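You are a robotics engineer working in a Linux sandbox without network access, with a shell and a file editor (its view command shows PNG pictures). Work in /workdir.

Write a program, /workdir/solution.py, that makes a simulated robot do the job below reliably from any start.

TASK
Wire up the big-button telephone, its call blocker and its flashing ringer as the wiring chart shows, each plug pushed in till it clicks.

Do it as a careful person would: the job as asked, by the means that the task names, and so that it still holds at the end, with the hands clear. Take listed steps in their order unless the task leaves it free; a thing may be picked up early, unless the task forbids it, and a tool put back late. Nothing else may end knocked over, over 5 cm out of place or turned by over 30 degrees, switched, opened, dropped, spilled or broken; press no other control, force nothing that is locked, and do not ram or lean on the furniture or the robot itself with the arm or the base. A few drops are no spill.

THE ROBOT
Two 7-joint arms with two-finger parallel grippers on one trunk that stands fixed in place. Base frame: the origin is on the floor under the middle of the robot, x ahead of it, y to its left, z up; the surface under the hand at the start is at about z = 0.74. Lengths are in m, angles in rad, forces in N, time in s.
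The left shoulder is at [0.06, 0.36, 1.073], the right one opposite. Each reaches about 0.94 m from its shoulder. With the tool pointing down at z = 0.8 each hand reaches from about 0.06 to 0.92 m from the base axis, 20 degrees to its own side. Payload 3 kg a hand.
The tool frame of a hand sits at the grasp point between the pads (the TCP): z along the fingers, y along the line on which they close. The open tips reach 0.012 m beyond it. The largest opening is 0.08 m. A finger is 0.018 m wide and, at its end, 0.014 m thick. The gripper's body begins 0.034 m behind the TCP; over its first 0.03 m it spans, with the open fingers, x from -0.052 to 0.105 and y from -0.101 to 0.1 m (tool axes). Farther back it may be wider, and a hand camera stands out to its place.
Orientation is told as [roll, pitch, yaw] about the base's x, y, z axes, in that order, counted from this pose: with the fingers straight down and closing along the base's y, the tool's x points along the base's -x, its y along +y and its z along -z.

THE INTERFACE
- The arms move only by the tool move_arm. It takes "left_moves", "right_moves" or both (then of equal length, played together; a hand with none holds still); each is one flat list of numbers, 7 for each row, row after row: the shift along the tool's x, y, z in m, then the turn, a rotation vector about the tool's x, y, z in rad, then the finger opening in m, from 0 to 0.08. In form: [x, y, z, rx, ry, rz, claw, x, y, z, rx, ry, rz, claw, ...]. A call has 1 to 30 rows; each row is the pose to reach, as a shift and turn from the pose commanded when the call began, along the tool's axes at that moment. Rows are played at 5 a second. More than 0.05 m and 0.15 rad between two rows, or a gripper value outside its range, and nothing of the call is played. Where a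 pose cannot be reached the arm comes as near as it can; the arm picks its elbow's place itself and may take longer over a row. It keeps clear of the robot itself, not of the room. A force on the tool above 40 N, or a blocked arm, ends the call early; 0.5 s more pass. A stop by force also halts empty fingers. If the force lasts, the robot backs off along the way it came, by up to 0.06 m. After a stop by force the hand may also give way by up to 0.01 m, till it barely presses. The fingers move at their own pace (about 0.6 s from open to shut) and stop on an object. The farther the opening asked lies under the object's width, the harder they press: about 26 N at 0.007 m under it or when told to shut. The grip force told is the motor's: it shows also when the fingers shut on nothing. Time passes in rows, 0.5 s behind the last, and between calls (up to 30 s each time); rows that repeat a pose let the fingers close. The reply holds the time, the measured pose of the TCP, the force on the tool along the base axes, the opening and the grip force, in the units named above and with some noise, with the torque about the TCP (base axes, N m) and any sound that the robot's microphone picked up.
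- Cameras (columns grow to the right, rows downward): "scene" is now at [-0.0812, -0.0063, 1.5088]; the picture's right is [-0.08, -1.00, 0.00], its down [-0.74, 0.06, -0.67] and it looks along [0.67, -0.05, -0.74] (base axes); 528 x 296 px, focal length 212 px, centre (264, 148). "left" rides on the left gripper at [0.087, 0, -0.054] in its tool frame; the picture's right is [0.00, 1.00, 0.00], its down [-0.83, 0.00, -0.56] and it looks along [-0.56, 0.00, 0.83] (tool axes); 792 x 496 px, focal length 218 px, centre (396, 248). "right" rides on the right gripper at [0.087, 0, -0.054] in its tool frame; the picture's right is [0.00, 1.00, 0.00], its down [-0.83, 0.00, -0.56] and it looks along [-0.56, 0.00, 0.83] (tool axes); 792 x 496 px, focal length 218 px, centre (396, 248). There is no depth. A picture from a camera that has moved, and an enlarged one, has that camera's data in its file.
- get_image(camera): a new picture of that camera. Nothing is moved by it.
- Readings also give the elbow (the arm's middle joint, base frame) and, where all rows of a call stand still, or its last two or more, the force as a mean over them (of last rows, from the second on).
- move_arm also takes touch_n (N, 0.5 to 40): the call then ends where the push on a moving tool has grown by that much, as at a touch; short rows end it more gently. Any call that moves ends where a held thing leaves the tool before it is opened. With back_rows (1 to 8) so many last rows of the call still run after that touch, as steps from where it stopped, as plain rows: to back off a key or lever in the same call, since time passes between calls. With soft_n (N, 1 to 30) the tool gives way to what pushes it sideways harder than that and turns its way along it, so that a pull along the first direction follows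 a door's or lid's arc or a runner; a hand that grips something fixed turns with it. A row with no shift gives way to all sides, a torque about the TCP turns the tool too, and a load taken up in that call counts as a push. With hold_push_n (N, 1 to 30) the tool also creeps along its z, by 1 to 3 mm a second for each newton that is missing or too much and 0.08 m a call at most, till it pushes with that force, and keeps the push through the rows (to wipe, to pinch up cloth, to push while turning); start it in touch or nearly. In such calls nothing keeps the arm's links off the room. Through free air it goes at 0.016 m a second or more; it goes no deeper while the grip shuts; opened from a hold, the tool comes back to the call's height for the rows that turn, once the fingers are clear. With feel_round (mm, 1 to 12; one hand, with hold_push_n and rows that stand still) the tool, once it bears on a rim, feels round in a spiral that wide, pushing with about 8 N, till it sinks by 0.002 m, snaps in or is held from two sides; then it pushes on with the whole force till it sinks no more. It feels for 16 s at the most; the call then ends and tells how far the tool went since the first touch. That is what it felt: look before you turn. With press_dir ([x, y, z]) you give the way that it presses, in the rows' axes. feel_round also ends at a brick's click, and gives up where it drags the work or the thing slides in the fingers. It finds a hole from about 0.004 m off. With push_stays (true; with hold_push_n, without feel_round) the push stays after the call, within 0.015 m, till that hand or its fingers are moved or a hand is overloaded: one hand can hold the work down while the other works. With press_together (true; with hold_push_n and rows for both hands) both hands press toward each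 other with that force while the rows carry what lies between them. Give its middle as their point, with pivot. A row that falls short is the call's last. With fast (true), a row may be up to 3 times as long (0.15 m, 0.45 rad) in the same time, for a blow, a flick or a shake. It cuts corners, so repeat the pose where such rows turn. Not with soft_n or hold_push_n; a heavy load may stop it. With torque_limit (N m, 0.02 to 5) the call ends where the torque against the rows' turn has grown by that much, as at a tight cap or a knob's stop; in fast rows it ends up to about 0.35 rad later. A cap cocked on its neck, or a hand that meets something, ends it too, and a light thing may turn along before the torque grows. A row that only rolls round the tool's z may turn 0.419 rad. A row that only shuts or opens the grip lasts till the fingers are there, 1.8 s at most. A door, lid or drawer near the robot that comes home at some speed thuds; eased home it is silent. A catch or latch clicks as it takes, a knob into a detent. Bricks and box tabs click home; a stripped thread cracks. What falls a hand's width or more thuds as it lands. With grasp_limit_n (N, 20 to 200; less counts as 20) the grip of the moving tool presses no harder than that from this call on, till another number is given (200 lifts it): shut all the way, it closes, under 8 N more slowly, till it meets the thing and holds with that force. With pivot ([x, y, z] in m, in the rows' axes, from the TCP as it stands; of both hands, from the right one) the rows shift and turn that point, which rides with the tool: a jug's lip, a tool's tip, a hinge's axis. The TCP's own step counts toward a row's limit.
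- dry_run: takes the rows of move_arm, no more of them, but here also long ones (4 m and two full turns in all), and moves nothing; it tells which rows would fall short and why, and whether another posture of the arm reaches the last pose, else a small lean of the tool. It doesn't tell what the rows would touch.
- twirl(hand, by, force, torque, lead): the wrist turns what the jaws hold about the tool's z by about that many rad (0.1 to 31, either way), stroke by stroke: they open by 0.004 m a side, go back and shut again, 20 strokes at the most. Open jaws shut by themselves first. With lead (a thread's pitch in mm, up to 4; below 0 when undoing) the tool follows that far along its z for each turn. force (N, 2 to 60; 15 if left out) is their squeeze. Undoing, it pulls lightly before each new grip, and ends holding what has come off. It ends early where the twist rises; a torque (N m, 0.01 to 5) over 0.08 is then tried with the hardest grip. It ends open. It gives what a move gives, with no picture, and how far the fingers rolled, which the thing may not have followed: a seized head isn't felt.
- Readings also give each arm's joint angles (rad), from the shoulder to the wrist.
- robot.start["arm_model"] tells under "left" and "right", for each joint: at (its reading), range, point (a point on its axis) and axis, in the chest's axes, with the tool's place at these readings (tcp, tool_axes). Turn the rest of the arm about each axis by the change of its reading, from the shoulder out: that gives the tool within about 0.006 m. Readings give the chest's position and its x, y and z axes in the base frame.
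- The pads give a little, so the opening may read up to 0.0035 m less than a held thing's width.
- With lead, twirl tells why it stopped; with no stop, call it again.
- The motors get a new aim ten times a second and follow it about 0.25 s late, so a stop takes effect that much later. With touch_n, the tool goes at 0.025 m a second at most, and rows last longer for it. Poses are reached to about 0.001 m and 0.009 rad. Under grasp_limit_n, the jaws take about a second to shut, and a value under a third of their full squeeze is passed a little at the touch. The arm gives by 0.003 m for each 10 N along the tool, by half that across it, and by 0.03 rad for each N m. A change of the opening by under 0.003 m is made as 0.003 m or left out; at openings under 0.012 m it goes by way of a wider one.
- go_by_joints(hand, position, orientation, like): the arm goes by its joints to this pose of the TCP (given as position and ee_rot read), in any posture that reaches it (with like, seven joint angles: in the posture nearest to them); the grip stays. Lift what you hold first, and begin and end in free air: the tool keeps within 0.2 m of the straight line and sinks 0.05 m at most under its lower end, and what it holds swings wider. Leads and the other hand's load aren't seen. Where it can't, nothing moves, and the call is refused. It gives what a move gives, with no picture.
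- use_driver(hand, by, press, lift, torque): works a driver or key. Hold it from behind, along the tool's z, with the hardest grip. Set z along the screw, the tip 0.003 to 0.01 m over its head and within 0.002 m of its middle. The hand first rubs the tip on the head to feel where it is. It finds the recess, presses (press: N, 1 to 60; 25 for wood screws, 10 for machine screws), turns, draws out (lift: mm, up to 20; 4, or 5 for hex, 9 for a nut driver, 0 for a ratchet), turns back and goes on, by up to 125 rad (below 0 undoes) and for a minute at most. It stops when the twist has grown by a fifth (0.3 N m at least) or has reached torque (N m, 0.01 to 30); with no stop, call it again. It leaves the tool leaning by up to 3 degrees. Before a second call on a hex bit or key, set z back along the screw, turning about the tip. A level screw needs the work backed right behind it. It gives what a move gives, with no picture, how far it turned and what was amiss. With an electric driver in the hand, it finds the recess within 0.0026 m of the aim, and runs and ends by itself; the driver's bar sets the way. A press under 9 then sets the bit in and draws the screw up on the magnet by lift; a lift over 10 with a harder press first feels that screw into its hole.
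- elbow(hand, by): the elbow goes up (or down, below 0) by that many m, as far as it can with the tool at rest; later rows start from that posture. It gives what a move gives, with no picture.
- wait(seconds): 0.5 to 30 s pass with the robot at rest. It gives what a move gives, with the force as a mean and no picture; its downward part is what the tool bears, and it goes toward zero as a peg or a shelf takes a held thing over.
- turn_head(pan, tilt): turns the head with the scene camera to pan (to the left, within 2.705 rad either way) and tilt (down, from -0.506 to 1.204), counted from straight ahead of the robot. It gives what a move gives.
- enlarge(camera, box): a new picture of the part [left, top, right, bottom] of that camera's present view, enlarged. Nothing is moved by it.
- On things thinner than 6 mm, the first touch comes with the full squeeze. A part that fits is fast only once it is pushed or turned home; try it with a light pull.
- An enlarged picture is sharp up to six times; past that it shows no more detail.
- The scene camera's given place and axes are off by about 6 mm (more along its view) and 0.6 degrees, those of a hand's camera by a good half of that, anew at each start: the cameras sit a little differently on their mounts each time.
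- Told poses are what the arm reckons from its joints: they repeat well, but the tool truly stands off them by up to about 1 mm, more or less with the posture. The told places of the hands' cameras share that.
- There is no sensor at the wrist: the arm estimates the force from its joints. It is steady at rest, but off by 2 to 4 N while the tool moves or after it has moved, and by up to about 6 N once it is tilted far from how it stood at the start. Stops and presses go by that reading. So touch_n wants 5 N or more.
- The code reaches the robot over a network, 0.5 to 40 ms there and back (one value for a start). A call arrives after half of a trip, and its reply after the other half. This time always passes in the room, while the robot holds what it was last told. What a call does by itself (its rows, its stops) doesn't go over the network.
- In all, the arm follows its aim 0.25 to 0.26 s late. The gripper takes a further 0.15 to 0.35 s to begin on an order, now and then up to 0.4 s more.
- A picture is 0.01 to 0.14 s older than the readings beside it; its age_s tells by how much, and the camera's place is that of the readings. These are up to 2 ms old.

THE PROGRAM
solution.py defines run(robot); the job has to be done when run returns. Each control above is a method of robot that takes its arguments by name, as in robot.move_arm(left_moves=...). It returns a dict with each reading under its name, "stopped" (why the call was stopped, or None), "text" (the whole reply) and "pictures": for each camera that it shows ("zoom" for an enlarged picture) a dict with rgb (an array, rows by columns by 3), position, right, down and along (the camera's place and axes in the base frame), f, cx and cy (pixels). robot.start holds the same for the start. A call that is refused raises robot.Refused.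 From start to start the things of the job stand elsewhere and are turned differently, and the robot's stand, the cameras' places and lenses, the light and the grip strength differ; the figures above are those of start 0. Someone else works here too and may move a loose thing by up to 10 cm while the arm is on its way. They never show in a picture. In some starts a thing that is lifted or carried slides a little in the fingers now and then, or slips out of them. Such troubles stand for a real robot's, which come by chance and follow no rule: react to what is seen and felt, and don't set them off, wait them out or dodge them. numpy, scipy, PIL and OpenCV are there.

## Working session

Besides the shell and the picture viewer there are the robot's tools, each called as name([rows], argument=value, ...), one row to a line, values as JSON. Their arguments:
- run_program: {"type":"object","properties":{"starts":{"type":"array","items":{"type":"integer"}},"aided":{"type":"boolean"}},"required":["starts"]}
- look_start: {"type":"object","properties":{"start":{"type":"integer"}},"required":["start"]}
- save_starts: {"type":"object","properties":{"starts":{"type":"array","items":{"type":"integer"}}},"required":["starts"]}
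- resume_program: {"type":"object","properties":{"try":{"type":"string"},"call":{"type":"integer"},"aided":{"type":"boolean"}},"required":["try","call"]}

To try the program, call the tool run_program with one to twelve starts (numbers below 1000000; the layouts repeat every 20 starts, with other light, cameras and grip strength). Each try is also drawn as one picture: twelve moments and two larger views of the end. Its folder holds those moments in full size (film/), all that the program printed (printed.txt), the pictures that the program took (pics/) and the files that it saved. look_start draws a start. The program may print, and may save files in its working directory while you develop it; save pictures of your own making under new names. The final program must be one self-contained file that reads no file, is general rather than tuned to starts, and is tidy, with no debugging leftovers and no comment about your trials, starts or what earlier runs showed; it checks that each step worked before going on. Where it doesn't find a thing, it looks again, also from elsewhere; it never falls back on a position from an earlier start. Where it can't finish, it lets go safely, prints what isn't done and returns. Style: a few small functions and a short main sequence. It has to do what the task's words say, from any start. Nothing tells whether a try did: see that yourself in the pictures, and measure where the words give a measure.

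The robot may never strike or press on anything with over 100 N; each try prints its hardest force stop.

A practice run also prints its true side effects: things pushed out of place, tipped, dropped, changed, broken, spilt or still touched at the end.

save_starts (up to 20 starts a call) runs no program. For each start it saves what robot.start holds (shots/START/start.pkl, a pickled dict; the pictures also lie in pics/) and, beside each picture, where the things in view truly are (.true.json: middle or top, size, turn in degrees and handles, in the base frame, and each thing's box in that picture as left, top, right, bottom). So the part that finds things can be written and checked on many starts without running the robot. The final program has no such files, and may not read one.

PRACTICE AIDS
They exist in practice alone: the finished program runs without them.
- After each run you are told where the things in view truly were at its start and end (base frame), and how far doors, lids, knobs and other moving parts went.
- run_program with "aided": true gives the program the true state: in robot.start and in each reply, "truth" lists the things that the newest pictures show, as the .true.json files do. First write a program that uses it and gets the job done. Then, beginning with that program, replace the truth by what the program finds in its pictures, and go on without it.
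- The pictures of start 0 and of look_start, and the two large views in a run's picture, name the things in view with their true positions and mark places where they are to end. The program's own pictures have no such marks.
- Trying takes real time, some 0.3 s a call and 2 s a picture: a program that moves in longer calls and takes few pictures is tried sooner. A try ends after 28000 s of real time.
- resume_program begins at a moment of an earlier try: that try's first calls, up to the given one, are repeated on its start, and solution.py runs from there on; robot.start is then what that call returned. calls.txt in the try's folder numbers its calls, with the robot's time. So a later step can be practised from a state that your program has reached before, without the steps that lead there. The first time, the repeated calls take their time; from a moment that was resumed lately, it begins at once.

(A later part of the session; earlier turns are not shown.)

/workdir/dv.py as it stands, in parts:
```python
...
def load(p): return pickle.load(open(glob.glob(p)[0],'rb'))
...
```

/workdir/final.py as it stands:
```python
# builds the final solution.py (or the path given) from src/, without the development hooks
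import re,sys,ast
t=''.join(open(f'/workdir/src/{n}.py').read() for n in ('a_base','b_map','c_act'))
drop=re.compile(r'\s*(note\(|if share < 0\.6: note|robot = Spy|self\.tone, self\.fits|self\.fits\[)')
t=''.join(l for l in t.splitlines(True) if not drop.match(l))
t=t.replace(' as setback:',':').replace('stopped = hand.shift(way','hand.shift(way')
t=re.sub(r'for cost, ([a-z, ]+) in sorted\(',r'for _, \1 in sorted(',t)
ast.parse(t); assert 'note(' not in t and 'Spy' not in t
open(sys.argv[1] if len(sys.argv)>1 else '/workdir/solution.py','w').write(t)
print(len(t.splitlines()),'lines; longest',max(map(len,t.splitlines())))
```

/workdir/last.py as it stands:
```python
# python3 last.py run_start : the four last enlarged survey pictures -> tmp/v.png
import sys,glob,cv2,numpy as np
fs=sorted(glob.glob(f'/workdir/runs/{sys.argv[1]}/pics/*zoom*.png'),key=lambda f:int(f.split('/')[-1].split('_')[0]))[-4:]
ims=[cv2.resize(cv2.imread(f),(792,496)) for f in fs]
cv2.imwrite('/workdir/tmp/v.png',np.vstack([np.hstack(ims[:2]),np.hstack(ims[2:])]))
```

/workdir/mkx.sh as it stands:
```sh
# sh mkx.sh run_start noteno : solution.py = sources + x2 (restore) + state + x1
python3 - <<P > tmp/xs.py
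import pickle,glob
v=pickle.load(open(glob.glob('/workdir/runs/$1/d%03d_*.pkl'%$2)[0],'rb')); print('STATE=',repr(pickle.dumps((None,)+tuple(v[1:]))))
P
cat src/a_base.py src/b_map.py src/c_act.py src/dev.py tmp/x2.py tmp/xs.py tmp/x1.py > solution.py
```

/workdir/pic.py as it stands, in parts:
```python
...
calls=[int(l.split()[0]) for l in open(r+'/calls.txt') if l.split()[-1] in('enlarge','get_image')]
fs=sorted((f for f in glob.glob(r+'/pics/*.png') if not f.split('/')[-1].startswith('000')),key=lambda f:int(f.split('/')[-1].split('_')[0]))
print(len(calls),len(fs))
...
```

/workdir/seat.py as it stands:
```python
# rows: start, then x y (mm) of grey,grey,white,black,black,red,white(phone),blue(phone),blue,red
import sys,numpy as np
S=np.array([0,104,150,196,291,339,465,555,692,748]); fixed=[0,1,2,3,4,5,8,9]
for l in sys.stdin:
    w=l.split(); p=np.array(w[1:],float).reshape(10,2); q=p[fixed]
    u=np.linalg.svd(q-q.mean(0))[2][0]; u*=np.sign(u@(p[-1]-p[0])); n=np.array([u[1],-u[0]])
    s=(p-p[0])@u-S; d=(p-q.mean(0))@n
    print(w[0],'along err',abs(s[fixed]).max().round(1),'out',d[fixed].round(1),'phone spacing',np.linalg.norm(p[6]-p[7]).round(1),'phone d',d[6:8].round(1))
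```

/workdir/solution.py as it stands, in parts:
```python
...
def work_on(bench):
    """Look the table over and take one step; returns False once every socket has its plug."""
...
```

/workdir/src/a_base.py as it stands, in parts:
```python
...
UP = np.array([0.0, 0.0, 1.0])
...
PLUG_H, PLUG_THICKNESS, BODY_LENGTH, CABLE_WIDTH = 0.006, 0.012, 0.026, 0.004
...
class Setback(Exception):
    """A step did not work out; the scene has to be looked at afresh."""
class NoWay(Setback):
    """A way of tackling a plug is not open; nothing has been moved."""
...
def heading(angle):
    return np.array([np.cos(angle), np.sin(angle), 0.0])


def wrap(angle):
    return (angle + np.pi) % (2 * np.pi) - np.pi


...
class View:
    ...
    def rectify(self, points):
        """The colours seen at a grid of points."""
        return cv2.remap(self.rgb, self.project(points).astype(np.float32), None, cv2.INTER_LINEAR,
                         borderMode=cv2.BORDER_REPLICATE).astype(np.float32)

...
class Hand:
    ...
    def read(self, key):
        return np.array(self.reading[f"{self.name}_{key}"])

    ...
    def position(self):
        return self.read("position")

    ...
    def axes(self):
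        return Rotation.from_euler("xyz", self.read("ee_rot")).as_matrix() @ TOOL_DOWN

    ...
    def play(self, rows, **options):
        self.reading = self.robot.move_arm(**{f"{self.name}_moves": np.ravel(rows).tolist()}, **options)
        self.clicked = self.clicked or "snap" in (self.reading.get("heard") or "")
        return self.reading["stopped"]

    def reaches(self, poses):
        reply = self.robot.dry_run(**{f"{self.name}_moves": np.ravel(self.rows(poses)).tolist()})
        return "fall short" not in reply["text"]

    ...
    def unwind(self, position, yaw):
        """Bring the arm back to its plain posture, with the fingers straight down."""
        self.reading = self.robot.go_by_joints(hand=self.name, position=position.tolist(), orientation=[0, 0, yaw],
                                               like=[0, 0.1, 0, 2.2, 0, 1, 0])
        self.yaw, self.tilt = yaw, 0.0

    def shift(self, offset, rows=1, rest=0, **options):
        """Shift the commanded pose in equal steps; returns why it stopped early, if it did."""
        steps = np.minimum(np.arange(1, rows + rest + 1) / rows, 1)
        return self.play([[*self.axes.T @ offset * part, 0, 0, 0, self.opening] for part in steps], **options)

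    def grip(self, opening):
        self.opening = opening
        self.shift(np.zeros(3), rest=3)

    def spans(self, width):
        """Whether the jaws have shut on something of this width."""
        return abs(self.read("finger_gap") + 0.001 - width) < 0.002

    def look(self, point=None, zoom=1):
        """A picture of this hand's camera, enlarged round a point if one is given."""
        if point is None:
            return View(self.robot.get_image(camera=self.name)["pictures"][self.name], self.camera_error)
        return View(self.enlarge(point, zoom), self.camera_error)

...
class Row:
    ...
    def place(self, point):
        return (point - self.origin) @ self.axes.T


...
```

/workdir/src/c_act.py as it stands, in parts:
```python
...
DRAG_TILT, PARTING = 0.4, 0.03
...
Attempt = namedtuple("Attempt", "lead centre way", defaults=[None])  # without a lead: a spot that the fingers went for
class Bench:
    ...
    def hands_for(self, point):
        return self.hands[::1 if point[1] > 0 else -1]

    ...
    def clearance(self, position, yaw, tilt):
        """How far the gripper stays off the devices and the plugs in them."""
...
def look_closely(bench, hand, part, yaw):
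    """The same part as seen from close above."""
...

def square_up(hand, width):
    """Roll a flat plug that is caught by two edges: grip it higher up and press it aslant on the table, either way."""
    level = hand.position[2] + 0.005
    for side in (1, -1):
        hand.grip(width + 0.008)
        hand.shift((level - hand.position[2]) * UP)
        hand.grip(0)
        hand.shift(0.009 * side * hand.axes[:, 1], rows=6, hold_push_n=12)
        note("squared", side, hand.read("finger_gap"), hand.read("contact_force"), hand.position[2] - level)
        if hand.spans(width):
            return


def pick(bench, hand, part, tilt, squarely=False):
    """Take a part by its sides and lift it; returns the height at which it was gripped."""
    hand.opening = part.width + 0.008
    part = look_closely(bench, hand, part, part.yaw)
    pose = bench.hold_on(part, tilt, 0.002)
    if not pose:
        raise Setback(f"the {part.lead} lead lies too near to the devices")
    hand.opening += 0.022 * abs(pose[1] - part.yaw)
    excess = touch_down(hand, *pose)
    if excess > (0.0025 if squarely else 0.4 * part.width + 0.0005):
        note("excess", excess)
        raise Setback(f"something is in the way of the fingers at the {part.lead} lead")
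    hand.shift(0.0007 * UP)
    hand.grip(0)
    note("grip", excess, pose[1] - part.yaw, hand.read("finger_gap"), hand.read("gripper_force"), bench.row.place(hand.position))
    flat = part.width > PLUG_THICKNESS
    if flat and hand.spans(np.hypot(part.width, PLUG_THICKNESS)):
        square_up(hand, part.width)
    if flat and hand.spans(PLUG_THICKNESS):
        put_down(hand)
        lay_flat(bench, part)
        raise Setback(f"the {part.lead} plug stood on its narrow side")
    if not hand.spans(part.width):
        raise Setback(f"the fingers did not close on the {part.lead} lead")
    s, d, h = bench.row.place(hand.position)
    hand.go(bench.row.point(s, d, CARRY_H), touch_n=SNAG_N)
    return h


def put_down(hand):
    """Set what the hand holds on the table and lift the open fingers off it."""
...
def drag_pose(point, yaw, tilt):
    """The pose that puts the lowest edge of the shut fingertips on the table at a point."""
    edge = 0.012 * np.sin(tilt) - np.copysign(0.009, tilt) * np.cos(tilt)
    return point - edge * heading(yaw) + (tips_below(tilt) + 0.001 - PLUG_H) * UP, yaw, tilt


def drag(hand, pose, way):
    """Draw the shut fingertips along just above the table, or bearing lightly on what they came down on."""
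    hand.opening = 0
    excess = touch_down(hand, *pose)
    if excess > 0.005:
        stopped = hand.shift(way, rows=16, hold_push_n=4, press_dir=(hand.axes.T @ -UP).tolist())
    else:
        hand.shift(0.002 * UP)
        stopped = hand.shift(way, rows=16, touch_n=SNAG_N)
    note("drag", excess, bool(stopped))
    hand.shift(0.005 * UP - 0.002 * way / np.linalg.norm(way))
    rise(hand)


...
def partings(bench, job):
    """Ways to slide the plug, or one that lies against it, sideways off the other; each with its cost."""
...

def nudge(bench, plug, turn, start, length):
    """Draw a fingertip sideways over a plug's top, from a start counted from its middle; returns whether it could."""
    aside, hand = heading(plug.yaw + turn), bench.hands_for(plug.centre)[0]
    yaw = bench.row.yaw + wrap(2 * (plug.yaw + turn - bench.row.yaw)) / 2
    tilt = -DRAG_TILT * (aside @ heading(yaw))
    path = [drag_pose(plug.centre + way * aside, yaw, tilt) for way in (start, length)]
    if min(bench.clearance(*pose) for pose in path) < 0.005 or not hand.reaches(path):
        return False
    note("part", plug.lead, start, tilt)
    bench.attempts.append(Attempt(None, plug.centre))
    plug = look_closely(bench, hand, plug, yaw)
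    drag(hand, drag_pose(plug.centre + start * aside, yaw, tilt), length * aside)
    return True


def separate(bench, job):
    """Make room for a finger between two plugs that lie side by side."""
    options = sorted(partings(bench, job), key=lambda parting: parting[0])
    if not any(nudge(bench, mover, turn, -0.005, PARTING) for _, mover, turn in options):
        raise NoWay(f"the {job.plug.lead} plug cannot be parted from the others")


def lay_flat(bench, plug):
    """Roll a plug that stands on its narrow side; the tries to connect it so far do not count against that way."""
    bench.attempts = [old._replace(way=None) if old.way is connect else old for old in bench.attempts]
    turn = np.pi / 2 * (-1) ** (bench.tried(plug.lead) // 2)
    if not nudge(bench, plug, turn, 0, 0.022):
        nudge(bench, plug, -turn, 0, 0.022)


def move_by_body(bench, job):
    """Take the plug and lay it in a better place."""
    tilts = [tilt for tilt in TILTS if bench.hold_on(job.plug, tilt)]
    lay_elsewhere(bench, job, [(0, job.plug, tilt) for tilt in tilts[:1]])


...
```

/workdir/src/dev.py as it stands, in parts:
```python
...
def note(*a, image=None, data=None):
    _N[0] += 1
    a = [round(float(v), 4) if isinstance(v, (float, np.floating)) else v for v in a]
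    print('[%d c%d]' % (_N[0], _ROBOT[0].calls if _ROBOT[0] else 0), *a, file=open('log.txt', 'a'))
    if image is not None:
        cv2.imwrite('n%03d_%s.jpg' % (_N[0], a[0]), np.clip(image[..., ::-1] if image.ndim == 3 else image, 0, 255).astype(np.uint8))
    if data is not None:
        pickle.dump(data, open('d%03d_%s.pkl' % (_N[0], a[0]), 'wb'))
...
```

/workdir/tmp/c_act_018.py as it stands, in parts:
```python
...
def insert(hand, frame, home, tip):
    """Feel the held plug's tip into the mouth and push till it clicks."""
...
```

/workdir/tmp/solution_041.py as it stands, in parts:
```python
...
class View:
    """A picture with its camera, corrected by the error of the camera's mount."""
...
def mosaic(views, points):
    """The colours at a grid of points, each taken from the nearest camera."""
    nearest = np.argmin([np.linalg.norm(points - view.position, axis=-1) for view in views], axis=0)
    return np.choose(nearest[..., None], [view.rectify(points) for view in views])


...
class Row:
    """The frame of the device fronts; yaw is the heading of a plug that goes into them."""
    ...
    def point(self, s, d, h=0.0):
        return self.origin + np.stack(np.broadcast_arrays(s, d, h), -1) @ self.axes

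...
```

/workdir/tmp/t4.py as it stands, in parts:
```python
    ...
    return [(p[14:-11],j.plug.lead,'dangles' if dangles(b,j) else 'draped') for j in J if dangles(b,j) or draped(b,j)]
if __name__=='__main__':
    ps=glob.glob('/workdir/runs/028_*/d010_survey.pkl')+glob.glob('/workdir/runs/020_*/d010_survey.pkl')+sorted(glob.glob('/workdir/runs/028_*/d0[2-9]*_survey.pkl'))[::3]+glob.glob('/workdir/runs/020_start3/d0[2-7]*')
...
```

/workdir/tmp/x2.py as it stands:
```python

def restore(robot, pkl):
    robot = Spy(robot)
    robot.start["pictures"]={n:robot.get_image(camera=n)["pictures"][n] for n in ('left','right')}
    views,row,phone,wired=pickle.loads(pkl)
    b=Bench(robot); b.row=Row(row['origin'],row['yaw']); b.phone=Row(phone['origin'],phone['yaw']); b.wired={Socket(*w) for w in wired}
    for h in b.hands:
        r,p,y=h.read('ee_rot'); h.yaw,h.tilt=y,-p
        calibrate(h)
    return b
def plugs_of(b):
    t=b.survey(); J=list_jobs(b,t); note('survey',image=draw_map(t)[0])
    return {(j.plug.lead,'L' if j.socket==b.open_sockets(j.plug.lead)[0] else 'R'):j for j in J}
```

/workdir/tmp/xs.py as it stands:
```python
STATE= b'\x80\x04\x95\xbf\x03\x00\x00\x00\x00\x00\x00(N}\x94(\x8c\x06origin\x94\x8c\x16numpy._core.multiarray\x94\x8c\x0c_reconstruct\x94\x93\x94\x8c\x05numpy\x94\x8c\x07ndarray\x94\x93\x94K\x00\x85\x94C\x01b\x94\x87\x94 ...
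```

View /workdir/tmp/v229.png

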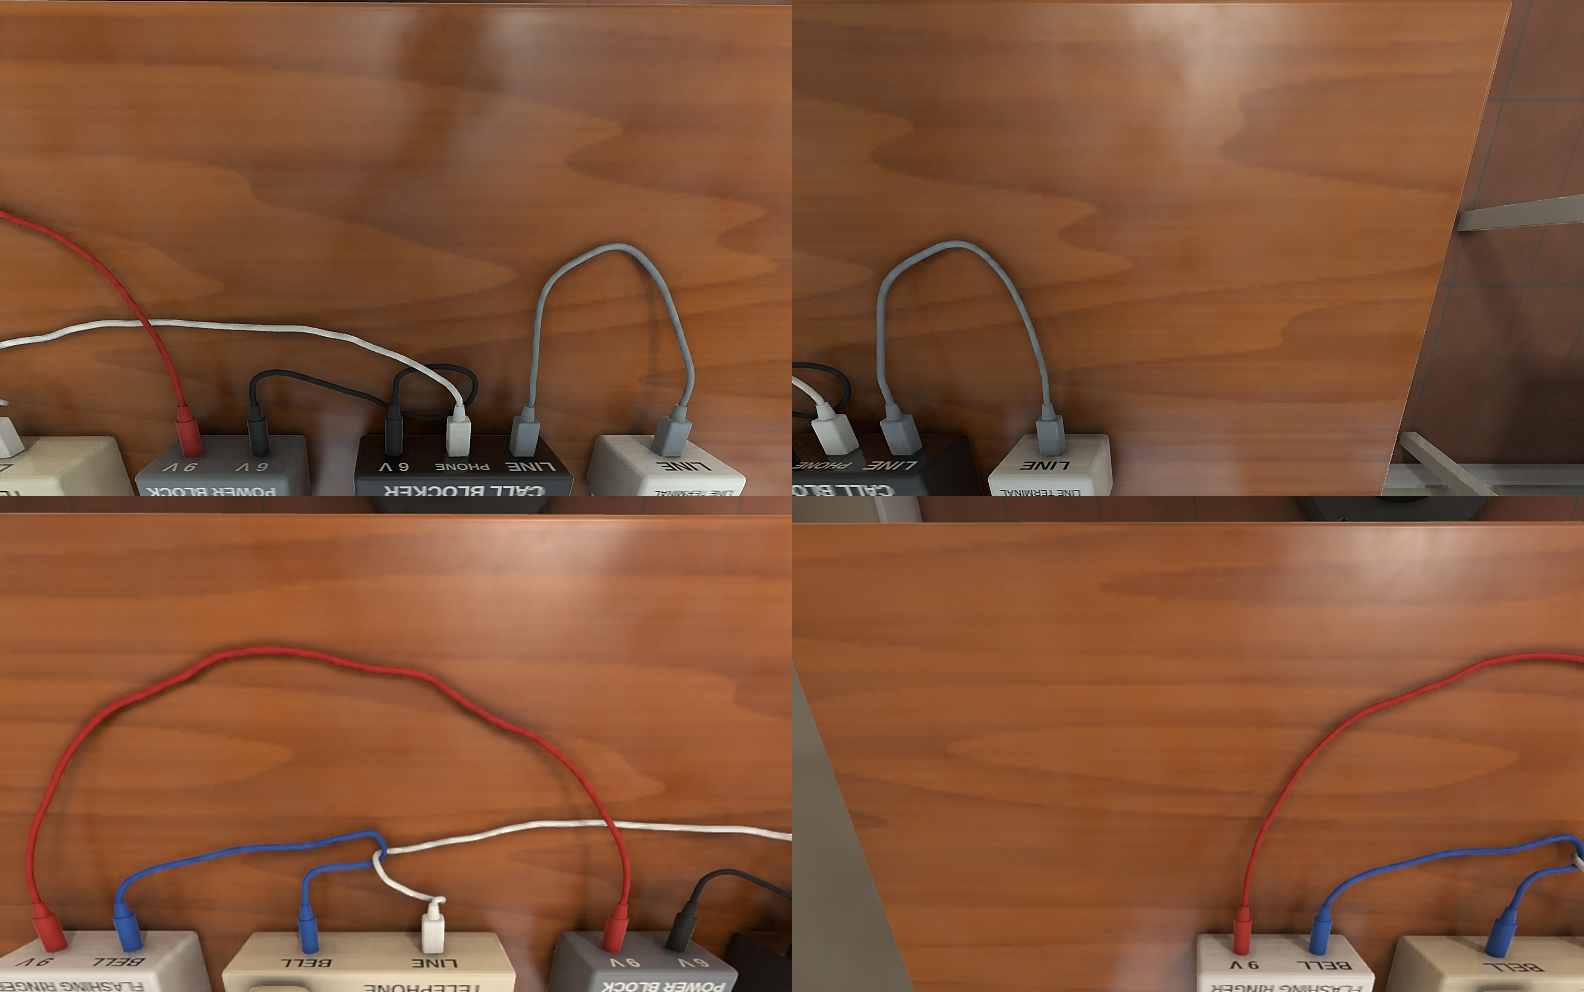

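View /workdir/tmp/v251.png

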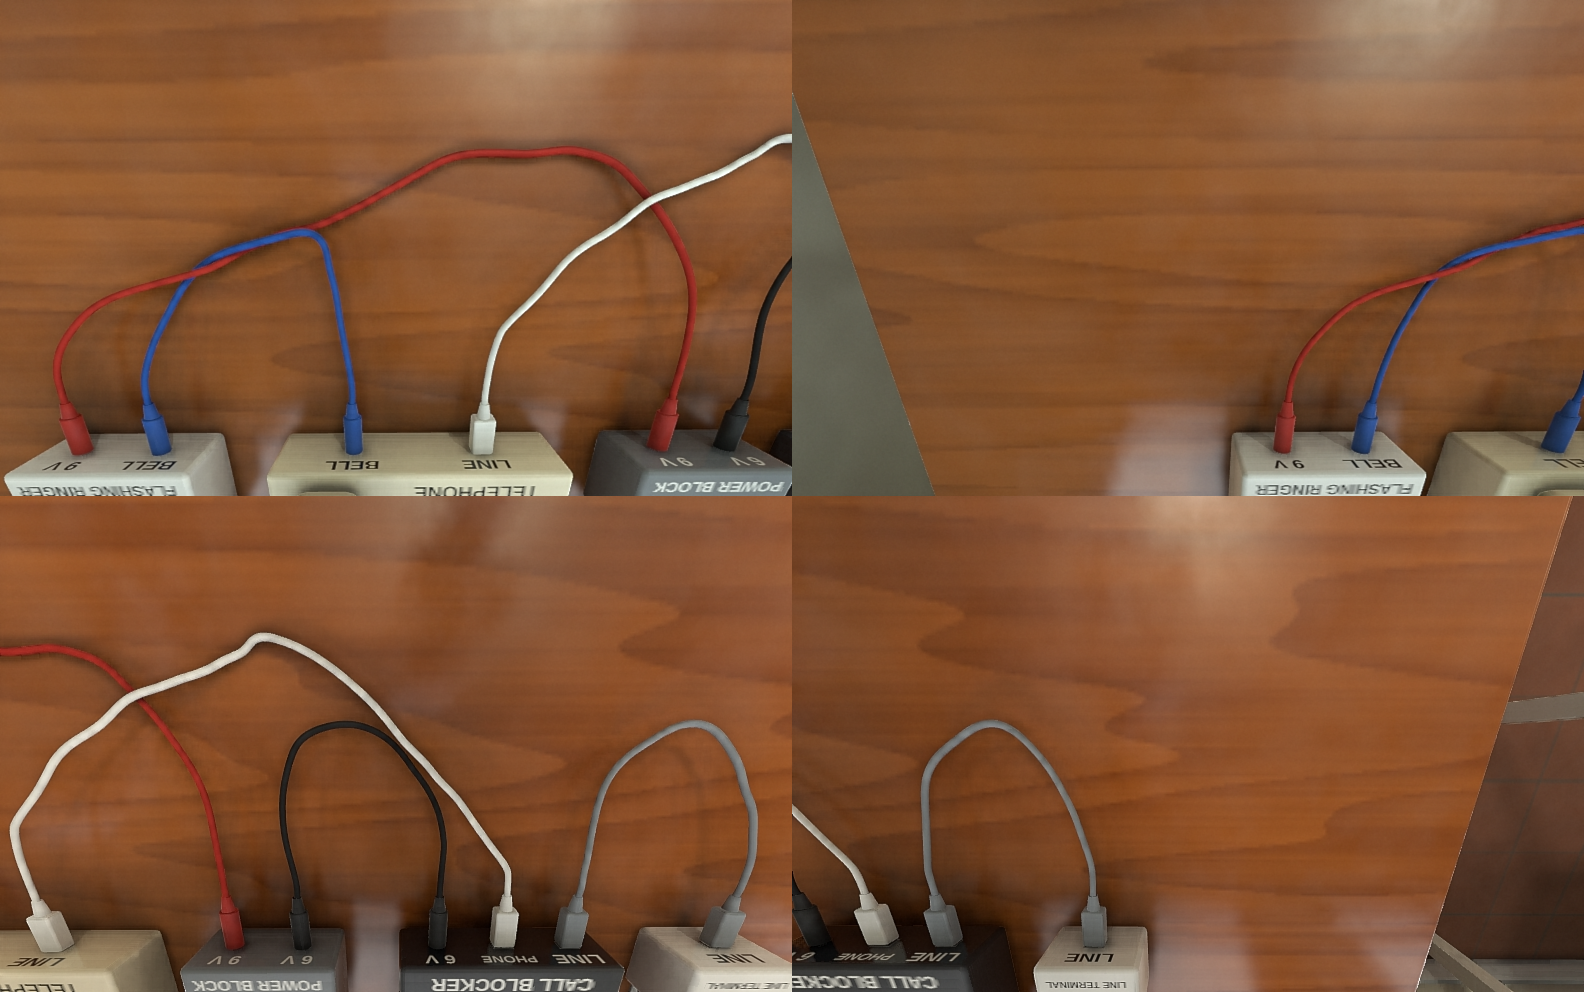

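```bash
cd /workdir && for d in runs/04[12]_*; do printf "%s:%s " ${d##*start} $(( $(grep -c get_image $d/calls.txt) - 2 )); done; echo; awk '{print NF}' runs/042_start251/calls.txt | sort | uniq -c; python3 - <<'P'
import glob,cv2,json,numpy as np,sys
sys.path.insert(0,'/workdir')
import solution as S
def files(r,pat='*'):
    return sorted((f for f in glob.glob(f'/workdir/runs/{r}/pics/{pat}.png') if not f.split('/')[-1].startswith('000')),key=lambda f:int(f.split('/')[-1].split('_')[0]))
def meta(f): return json.load(open(f[:-4]+'.json'))
print(meta(files('042_start251')[-1]))
ims=[]
for r in ('041_start207','042_start247'):
    fs=files(r,'*zoom*')[-4:]
    f=min(fs,key=lambda f:abs(meta(f)['position'][1]+0.2))
    im=cv2.resize(cv2.imread(f),(792,496)); ims.append(cv2.resize(im[300:,200:640],None,fx=1.8,fy=1.8,interpolation=cv2.INTER_CUBIC))
cv2.imwrite('/workdir/tmp/v.png',np.hstack(ims))
P
```

```text
202:21 204:22 206:18 207:31 208:24 210:20 212:17 215:22 216:22 217:32 218:21 219:19 220:22 221:27 223:18 225:24 229:27 231:26 233:24 234:19 237:28 242:20 247:31 251:67 
   2430 4
{'position': [0.5124, 0.5088, 0.9906], 'right': [-0.0545, 0.9985, 0.0002], 'down': [0.9202, 0.0502, 0.3882], 'along': [0.3877, 0.0214, -0.9215], 'f': 349.0, 'cx': 393.6, 'cy': 396.8, 'age_s': 0.037}
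```

View /workdir/tmp/v.png

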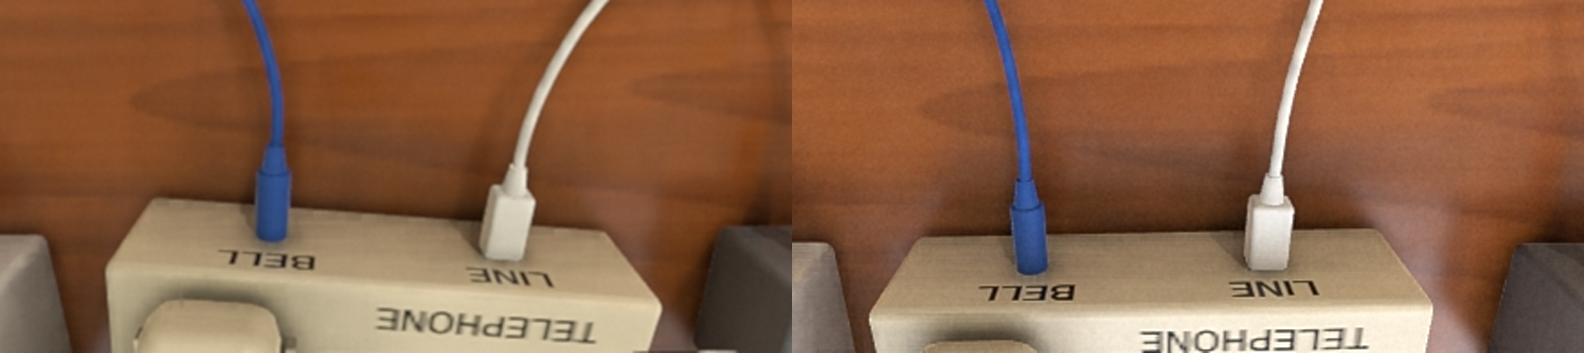

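```bash
cd /workdir && cat > fsv.py <<'P'
# python3 fsv.py run_start ox oy yawdeg n1 n2 ... : survey maps of a FINAL run from its pics -> tmp/v.png
import sys,glob,cv2,json,numpy as np
sys.path.insert(0,'/workdir/tmp')
import solution_041 as S
r='/workdir/runs/'+sys.argv[1]
row=S.Row(np.array([float(sys.argv[2]),float(sys.argv[3]),.74]),np.radians(float(sys.argv[4])))
calls=[(int(l.split()[0]),l.split()[-1]) for l in open(r+'/calls.txt') if l.split()[-1] in('enlarge','get_image')]
fs=sorted((f for f in glob.glob(r+'/pics/*.png') if not f.split('/')[-1].startswith('000')),key=lambda f:int(f.split('/')[-1].split('_')[0]))
M=[json.load(open(f[:-4]+'.json')) for f in fs]
idx=[i for i,m in enumerate(M) if calls[i][1]=='enlarge' and abs(m['position'][2]-.9906)<.004]
groups=[idx[i:i+4] for i in range(0,len(idx),4)]
def view(i):
    m={k:np.array(v) for k,v in M[i].items()}; m['rgb']=cv2.imread(fs[i]); return S.View(m)
if __name__=='__main__':
    print(len(groups),len(idx))
    ims=[]
    for n in map(int,sys.argv[5:]):
        g=groups[n]
        im=S.mosaic([view(i) for i in g],row.point(np.arange(-.14,.92,.00135)[None],np.arange(-.06,.26,.00135)[:,None],.006)).astype(np.uint8).copy()
        cv2.putText(im,'%d c%d'%(n,calls[g[-1]][0]),(2,14),0,.5,(255,255,255),1); im[-2:]=0; ims.append(im)
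    if len(ims)%2: ims.append(ims[0]*0)
    k=len(ims)//2
    cv2.imwrite('/workdir/tmp/v.png',np.hstack([np.vstack(ims[:k]),np.vstack(ims[k:])]))
P
python3 fsv.py 042_start251 0.648 0.451 2.8 0 5 10 15 20 26 32 38 44 50 56 62
```

```text
67 268
```

View /workdir/tmp/v.png

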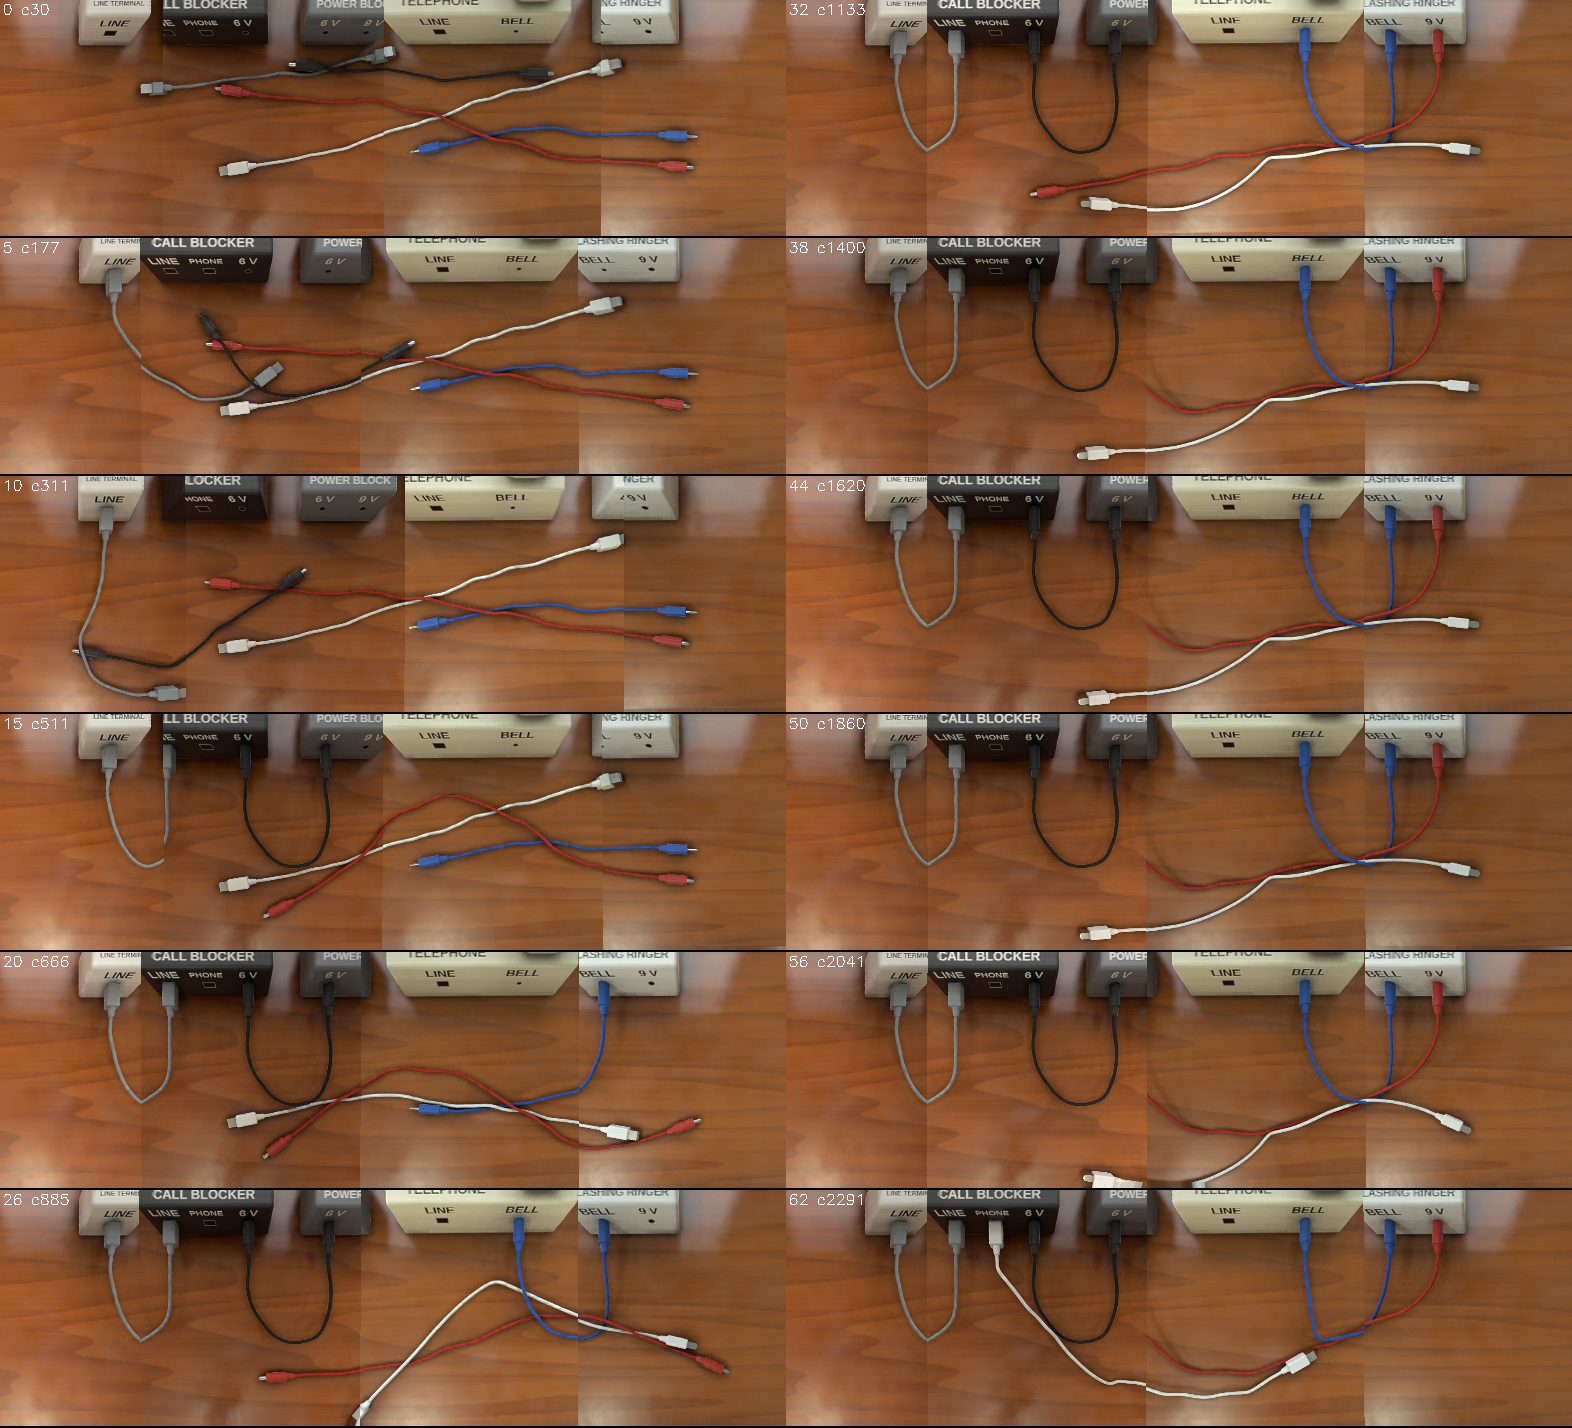

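```bash
cd /workdir && cat > tmp/t11.py <<'P'
import sys; sys.argv=['x','042_start251','0.648','0.451','2.8']; sys.path.insert(0,'/workdir')
from fsv import *
allc=[l.split() for l in open(r+'/calls.txt')]
ims=[]
for n in range(24,62):
    a,b=groups[n][-1],groups[n+1][0]
    seq=''.join({'move_arm':'m','enlarge':'E','get_image':'G','dry_run':'d','go_by_joints':'J'}[c[-1]] for c in allc[calls[a][0]:calls[b][0]])
    close=[i for i in range(a+1,b) if calls[i][1]=='enlarge' and M[i]['f']<400]
    print(n,calls[a][0],seq,[row.place(np.array(M[i]['position']))[:2].round(2).tolist() for i in close])
    if 36<=n<=60:
      for i in close:
        v=view(i); f=np.array(M[i]['down'])*[1,1,0]; f/=np.linalg.norm(f); c=np.r_[v.position[:2],.746]+f*0.03
        g=c+np.arange(-.035,.04,.0004)[:,None,None]*f+np.arange(-.024,.024,.0004)[None,:,None]*np.array(M[i]['right'])
        im=v.rectify(g).astype(np.uint8).copy(); cv2.putText(im,'%d c%d'%(n,calls[i][0]),(2,12),0,.42,(255,255,0),1); ims.append(im)
while len(ims)%13: ims.append(ims[0]*0)
cv2.imwrite('/workdir/tmp/v.png',np.vstack([np.hstack(ims[i:i+13]) for i in range(0,len(ims),13)]))
P
python3 tmp/t11.py
```

```text
24 802 dmEmmmmmmmmmmmdmEmmmmmmmmmmJmE [[0.36, 0.19], [0.34, 0.22]]
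25 840 dmmEmEmmmEmmmmmmmmmmmdmEmmmmmmmmmmJmE [[0.36, 0.2], [0.35, 0.24]]
26 885 ddddddddmmEmmmmmmmmmmmmddmmmGmE [[0.37, 0.21]]
27 922 dddddddmEmmmmmmmmmmmmmmmmE [[0.35, 0.22]]
28 956 dmmEmEmmEmmmmmmmmmmmdmEmmmmmmmmmmJmE [[0.32, 0.21], [0.28, 0.23]]
29 1000 dmmEmEmmEmmmmmmmmmmmdmEmmmmmmmmmmJmE [[0.32, 0.21], [0.28, 0.24]]
30 1044 dmmEmEmmEmmmmmmmmmmmdmEmmmmmmmmmmmE [[0.32, 0.22], [0.28, 0.24]]
31 1087 dmmEmEmmEmmmmmmmmmmmmmmmmmmmmmmmmmmmE [[0.8, 0.16]]
32 1133 dmmEmEmmEmmmmmmmmmmmmmmmmmmmmmmmmmmmmmE [[0.24, 0.19]]
33 1180 dmmEmEmmEmmmmmmmmmmmmdmEmmmmmmmmmmmE [[0.31, 0.21], [0.28, 0.24]]
34 1224 dmmEmEmmEmmmmmmmmmmmdmEmmmmmmmmmmJmE [[0.31, 0.21], [0.28, 0.23]]
35 1268 dmmEmEmmEmmmmmmmmmmmdmEmmmmmmmmmmJmE [[0.31, 0.22], [0.28, 0.25]]
36 1312 dmmEmEmmEmmmmmmmmmmmdmEmmmmmmmmmmJmE [[0.31, 0.23], [0.28, 0.26]]
37 1356 dmmEmEmmEmmmmmmmmmmmdmEmmmmmmmmmmJmE [[0.31, 0.22], [0.28, 0.25]]
38 1400 dmmEmEmmEmmmmmmmmmmmdmEmmmmmmmmmmJmE [[0.31, 0.22], [0.28, 0.25]]
39 1444 dmmEmEmmEmmmmmmmmmmmdmEmmmmmmmmmmJmE [[0.31, 0.22], [0.28, 0.25]]
40 1488 dmEmmmmmmmmmmGmE [[0.73, 0.13]]
41 1510 dmmEmEmmEmmmmmmmmmmmdmEmmmmmmmmmmJmE [[0.31, 0.23], [0.28, 0.26]]
42 1554 dmEmmmmmmmmmmGmE [[0.73, 0.13]]
43 1576 dmmEmEmmEmmmmmmmmmmmdmEmmmmmmmmmmJmE [[0.31, 0.23], [0.28, 0.26]]
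44 1620 mmmmmmmmmmmmGmE []
45 1641 dmmEmEmmEmmmmmmmmmmmmdmEmmmmmmmmmmJmGmE [[0.74, 0.15], [0.75, 0.19]]
46 1686 dmmEmEmmEmmmmmmmmmmmdmEmmmmmmmmmmE [[0.73, 0.15], [0.75, 0.19]]
47 1729 dmmEmEmmEmmmmmmmmmmmdmEmmmmmmmmmmmGmE [[0.74, 0.14], [0.76, 0.18]]
48 1772 dmmEmEmmEmmmmmmmmmmmdmEmmmmmmmmmmJmE [[0.31, 0.23], [0.28, 0.26]]
49 1816 dmmEmEmmEmmmmmmmmmmmdmEmmmmmmmmmmJmE [[0.31, 0.22], [0.28, 0.26]]
50 1860 dmmEmEmmEmmmmmmmmmmmmdmEmmmmmmmmmmmGmE [[0.74, 0.14], [0.77, 0.17]]
51 1904 dmmEmEmmEmmmmmmmmmmmmdmEmmmmmmmmmmmGmE [[0.74, 0.13], [0.77, 0.16]]
52 1948 dmEmmmmmmmmmmGmE [[0.7, 0.13]]
53 1970 dmEmmmmmmmmmmmmmmmGmE [[0.45, 0.2]]
54 1997 dmEmmmmmmmmmmGmE [[0.57, 0.16]]
55 2019 mmmmmmmmmmmmE []
56 2041 dmmEmEmmEmmmmmmmmmmmdmEmmmmmmmmmmJmE [[0.32, 0.24], [0.28, 0.27]]
57 2085 dmmEmEmmEmmmmmmmmmmmmdmEmmmmmmmmmmJmGmE [[0.73, 0.15], [0.75, 0.19]]
58 2130 dmmEmEmmEmmmmmmmmmmmdmEmmmmmmmmmmJmE [[0.31, 0.24], [0.28, 0.27]]
59 2174 dmmEmEmmEmmmmmmmmmmmdmEmmmmmmmmmmmGmE [[0.73, 0.15], [0.75, 0.19]]
60 2217 dmmEmEmmEmmmmmmmmmmmmmmmmmmmmmmmmmmmJmE [[0.32, 0.23]]
61 2264 dmEmmmmmmmmmmmmmmmGmE [[0.51, 0.11]]
```

View /workdir/tmp/v.png

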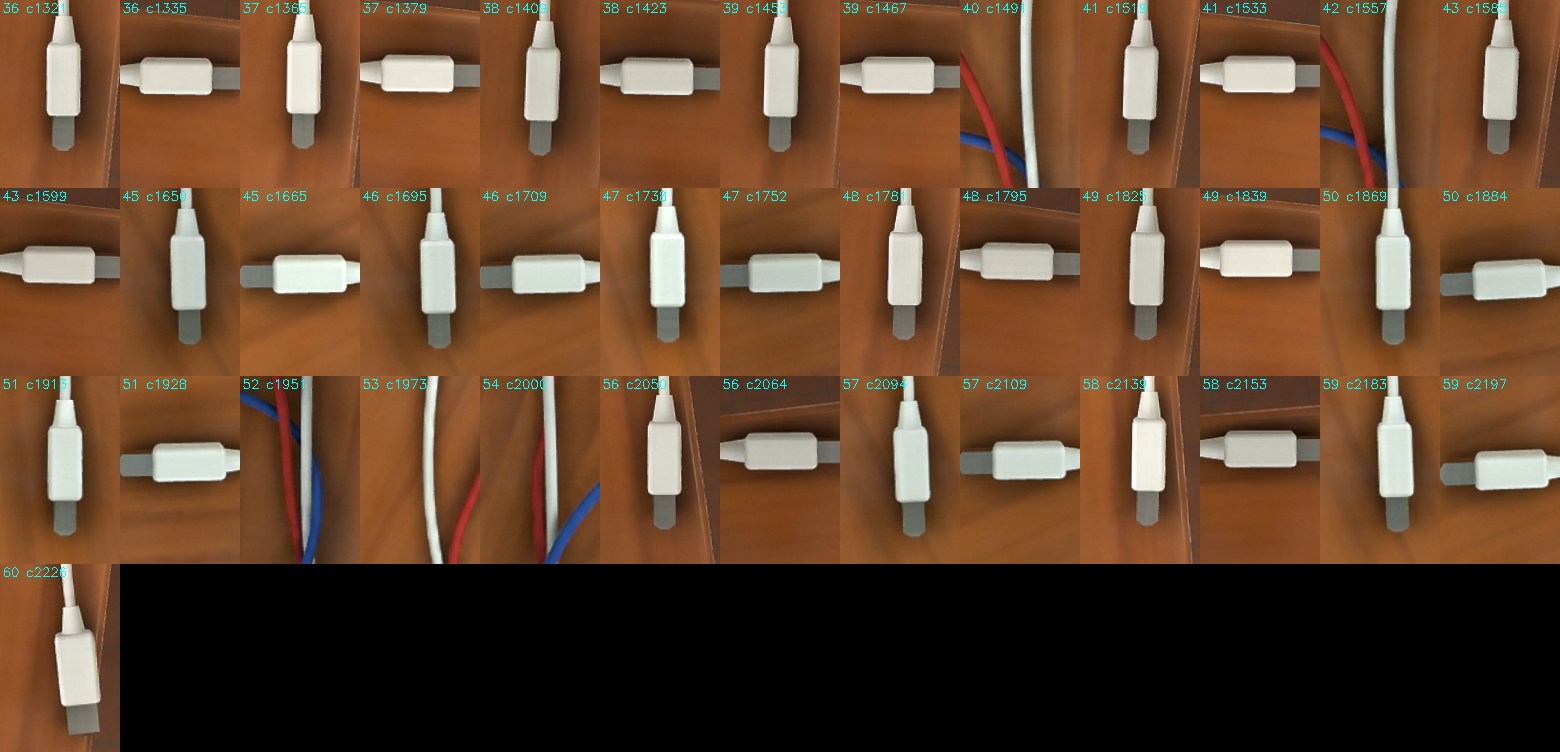

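```bash
cd /workdir && mkdir -p tmp/src041 && cp src/*.py tmp/src041/ && python3 - <<'P'
def sub(p,pairs):
    t=open(p).read()
    for a,b in pairs:
        assert a in t,(p,a)
        t=t.replace(a,b)
    open(p,'w').write(t)
sub('src/a_base.py',[('''    def grip(self, opening):
''','''    def wipe(self, offset, force, rows):
        """Shift sideways while bearing down with a force."""
        return self.shift(offset, rows, hold_push_n=force, press_dir=(self.axes.T @ -UP).tolist())

    def grip(self, opening):
''')])
sub('src/c_act.py',[
('hand.shift(way, rows=16, hold_push_n=4, press_dir=(hand.axes.T @ -UP).tolist())','hand.wipe(way, 4, rows=16)'),
('hand.shift(0.009 * side * hand.axes[:, 1], rows=6, hold_push_n=12)','hand.wipe(0.009 * side * hand.axes[:, 1], 12, rows=6)'),
('''def square_up(hand, width):
''','''def topple(hand, width):
    """Tip a flat plug off its narrow side with the inner edge of either finger, so that it falls between the jaws."""
    level = hand.position[2]
    for side in (1, -1):
        aside = side * hand.axes[:, 1]
        hand.grip(width + 0.002)
        hand.shift((level + width - hand.position[2]) * UP, rows=2)
        hand.shift(-0.007 * aside, rows=2)
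        hand.shift(-0.002 * UP)
        note("topple0", hand.position[2] - level, hand.read("contact_force"), image=hand.look(hand.position, 4).rgb)
        hand.wipe(0.0205 * aside, 6, rows=24)
        note("topple1", hand.position[2] - level, hand.read("contact_force"), image=hand.look(hand.position, 4).rgb)
        hand.shift((level - hand.position[2]) * UP, rows=5, touch_n=8)
        hand.grip(0)
        note("topple2", hand.position[2] - level, hand.read("contact_force"), hand.read("finger_gap"), image=hand.look(hand.position, 4).rgb)
        if not hand.spans(PLUG_THICKNESS):
            return


def square_up(hand, width):
'''),
('''    if flat and hand.spans(np.hypot(part.width, PLUG_THICKNESS)):
        square_up(hand, part.width)
    if flat and hand.spans(PLUG_THICKNESS):
        put_down(hand)
        lay_flat(bench, part)
        raise Setback(f"the {part.lead} plug stood on its narrow side")
''','''    if flat and hand.spans(PLUG_THICKNESS):
        topple(hand, part.width)
    if flat and hand.spans(np.hypot(part.width, PLUG_THICKNESS)):
        square_up(hand, part.width)
'''),
])
t=open('src/c_act.py').read()
a=t.index('def nudge('); b=t.index('def move_by_body(')
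t=t[:a]+'''def separate(bench, job):
    """Make room for a finger between two plugs that lie side by side: draw one of them aside by its top."""
    for cost, plug, turn in sorted(partings(bench, job), key=lambda parting: parting[0]):
        aside, hand = heading(plug.yaw + turn), bench.hands_for(plug.centre)[0]
        yaw = bench.row.yaw + wrap(2 * (plug.yaw + turn - bench.row.yaw)) / 2
        tilt = -DRAG_TILT * (aside @ heading(yaw))
        path = [drag_pose(plug.centre + way * aside, yaw, tilt) for way in (-0.005, PARTING)]
        if min(bench.clearance(*pose) for pose in path) >= 0.005 and hand.reaches(path):
            note("part", plug.lead, tilt)
            bench.attempts.append(Attempt(None, plug.centre))
            start = look_closely(bench, hand, plug, yaw).centre - 0.005 * aside
            return drag(hand, drag_pose(start, yaw, tilt), PARTING * aside)
    raise NoWay(f"the {job.plug.lead} plug cannot be parted from the others")


'''+t[b:]
open('src/c_act.py','w').write(t)
sub('final.py',[(".replace('stopped = hand.shift(way','hand.shift(way')",".replace('stopped = hand.shift(way','hand.shift(way').replace('stopped = hand.wipe(way','hand.wipe(way')")])
import pickle,glob
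for f in sorted(glob.glob('runs/037_start171/d*_survey.pkl')):
    v=pickle.load(open(f,'rb'))
    if len(v[3])==6: print(f,v[1]['origin'],v[1]['yaw'],[w[0] for w in v[3]]); break
P
```

```text
runs/037_start171/d167_survey.pkl [0.64877904 0.45030585 0.74061654] 0.0518970557753826 ['flashing ringer BELL', 'call blocker 6 V', 'line terminal LINE', 'power block 6 V', 'call blocker LINE', 'telephone BELL']
```

```bash
cd /workdir && cat > tmp/x1.py <<'P'
def run(robot):
    b=restore(robot,STATE)
    for i in range(3):
        try:
            if not work_on(b): break
        except Setback as e:
            note('SETBACK',e); [put_down(h) for h in b.hands]
P
sh mkx.sh 037_start171 167; python3 -c "import ast;ast.parse(open('/workdir/solution.py').read())"
```

```text
(no output)
```

resume_program(try="042_start251", call=1000)

```text
start 251: the program ran to its end; ended at 1758 s after 104 calls; force stops 0; side effects: none; picture: runs/043_start251/film.png
truly, at the start (base frame, m): grey telephone lead middle [0.62, 0.225, 0.743]; grey lead plug middle [0.595, 0.376, 0.746], turned 6.0 degrees; grey lead plug middle [0.653, 0.075, 0.746], turned -167.0 degrees; white telephone lead middle [0.569, 0.014, 0.743]; white lead plug middle [0.495, 0.261, 0.746], turned 12.0 degrees; white lead plug middle [0.651, -0.231, 0.746], turned -164.0 degrees; blue telephone lead middle [0.56, -0.165, 0.743]; blue lead plug middle [0.534, 0.001, 0.746], turned 14.0 degrees; blue lead plug middle [0.566, -0.333, 0.746], turned 179.0 degrees; black telephone lead middle [0.632, 0.021, 0.743]; black lead plug middle [0.633, 0.178, 0.746], turned -4.0 degrees; black lead plug middle [0.638, -0.135, 0.746], turned -178.0 degrees; red telephone lead middle [0.563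, -0.03, 0.744]; red lead plug middle [0.596, 0.272, 0.746], turned -6.0 degrees; red lead plug middle [0.527, -0.332, 0.746], turned 177.0 degrees; big-button telephone handset middle [0.773, -0.114, 0.815], turned -87.0 degrees
truly, at the end (base frame, m): grey telephone lead middle [0.557, 0.394, 0.764]; grey lead plug middle [0.637, 0.451, 0.77], turned -90.0 degrees; grey lead plug middle [0.642, 0.346, 0.77], turned -87.0 degrees; white telephone lead middle [0.501, 0.039, 0.748]; white lead plug middle [0.462, 0.288, 0.748], turned -92.0 degrees; white lead plug middle [0.544, -0.211, 0.748], turned 88.0 degrees; blue telephone lead middle [0.583, -0.17, 0.756]; blue lead plug middle [0.666, -0.104, 0.77], turned -88.0 degrees; blue lead plug middle [0.673, -0.241, 0.77], turned -87.0 degrees; black telephone lead middle [0.565, 0.198, 0.761]; black lead plug middle [0.645, 0.254, 0.77], turned -88.0 degrees; black lead plug middle [0.65, 0.159, 0.77], turned -87.0 degrees; red telephone lead middle [0.514, -0.083, 0.744]; red lead plug middle [0.452, 0.211, 0.746], turned 11.0 degrees; red lead plug middle [0.498, -0.381, 0.746], turned 166.0 degrees; big-button telephone handset middle [0.775, -0.114, 0.815], turned -87.0 degrees
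```

```bash
cd /workdir; grep -vE "socket|phone 0|doubt|meet|close|unwind" runs/043_start251/log.txt | cut -c1-160
```

```text
[2 c14] survey
[3 c14] chosen white 0.288 0.2102 0.006 1.3967 0.0
[4 c15] connect left call blocker PHONE 0.12
[9 c27] excess 0.0031
[10 c27] SETBACK something is in the way of the fingers at the white lead
[12 c41] survey
[13 c41] chosen white 0.287 0.21 0.006 1.3967 0.0
[14 c42] move 0.6613 [0.287 0.21 ] [0.162 0.214] 0.0
[16 c50] grip 0.0029 0.0 0.0115 25.5 [0.2891 0.2104 0.0161]
[17 c55] topple0 0.0127 [ 0.1 -0.4  2. ]
[18 c57] topple1 -0.0036 [2.1 0.4 6.2]
[19 c60] topple2 -0.0022 [-0.2 -1.4 -0.4] 0.0119
[20 c65] topple0 0.0135 [0.8 0.3 1. ]
[21 c67] topple1 -0.0004 [ 0.  -0.2  0.6]
[22 c70] topple2 -0.0004 [ 0.4 -0.3  0.8] 0.0115
[26 c87] survey
[27 c87] chosen white 0.2832 0.2079 0.006 1.4142 0.0
[28 c88] tug 1.1806 [0.3179 0.2134] [0.1929 0.2015] 0.0
[30 c97] grip -0.0005 0.0 0.0029 25.1 [0.3249 0.2165 0.0126]
```

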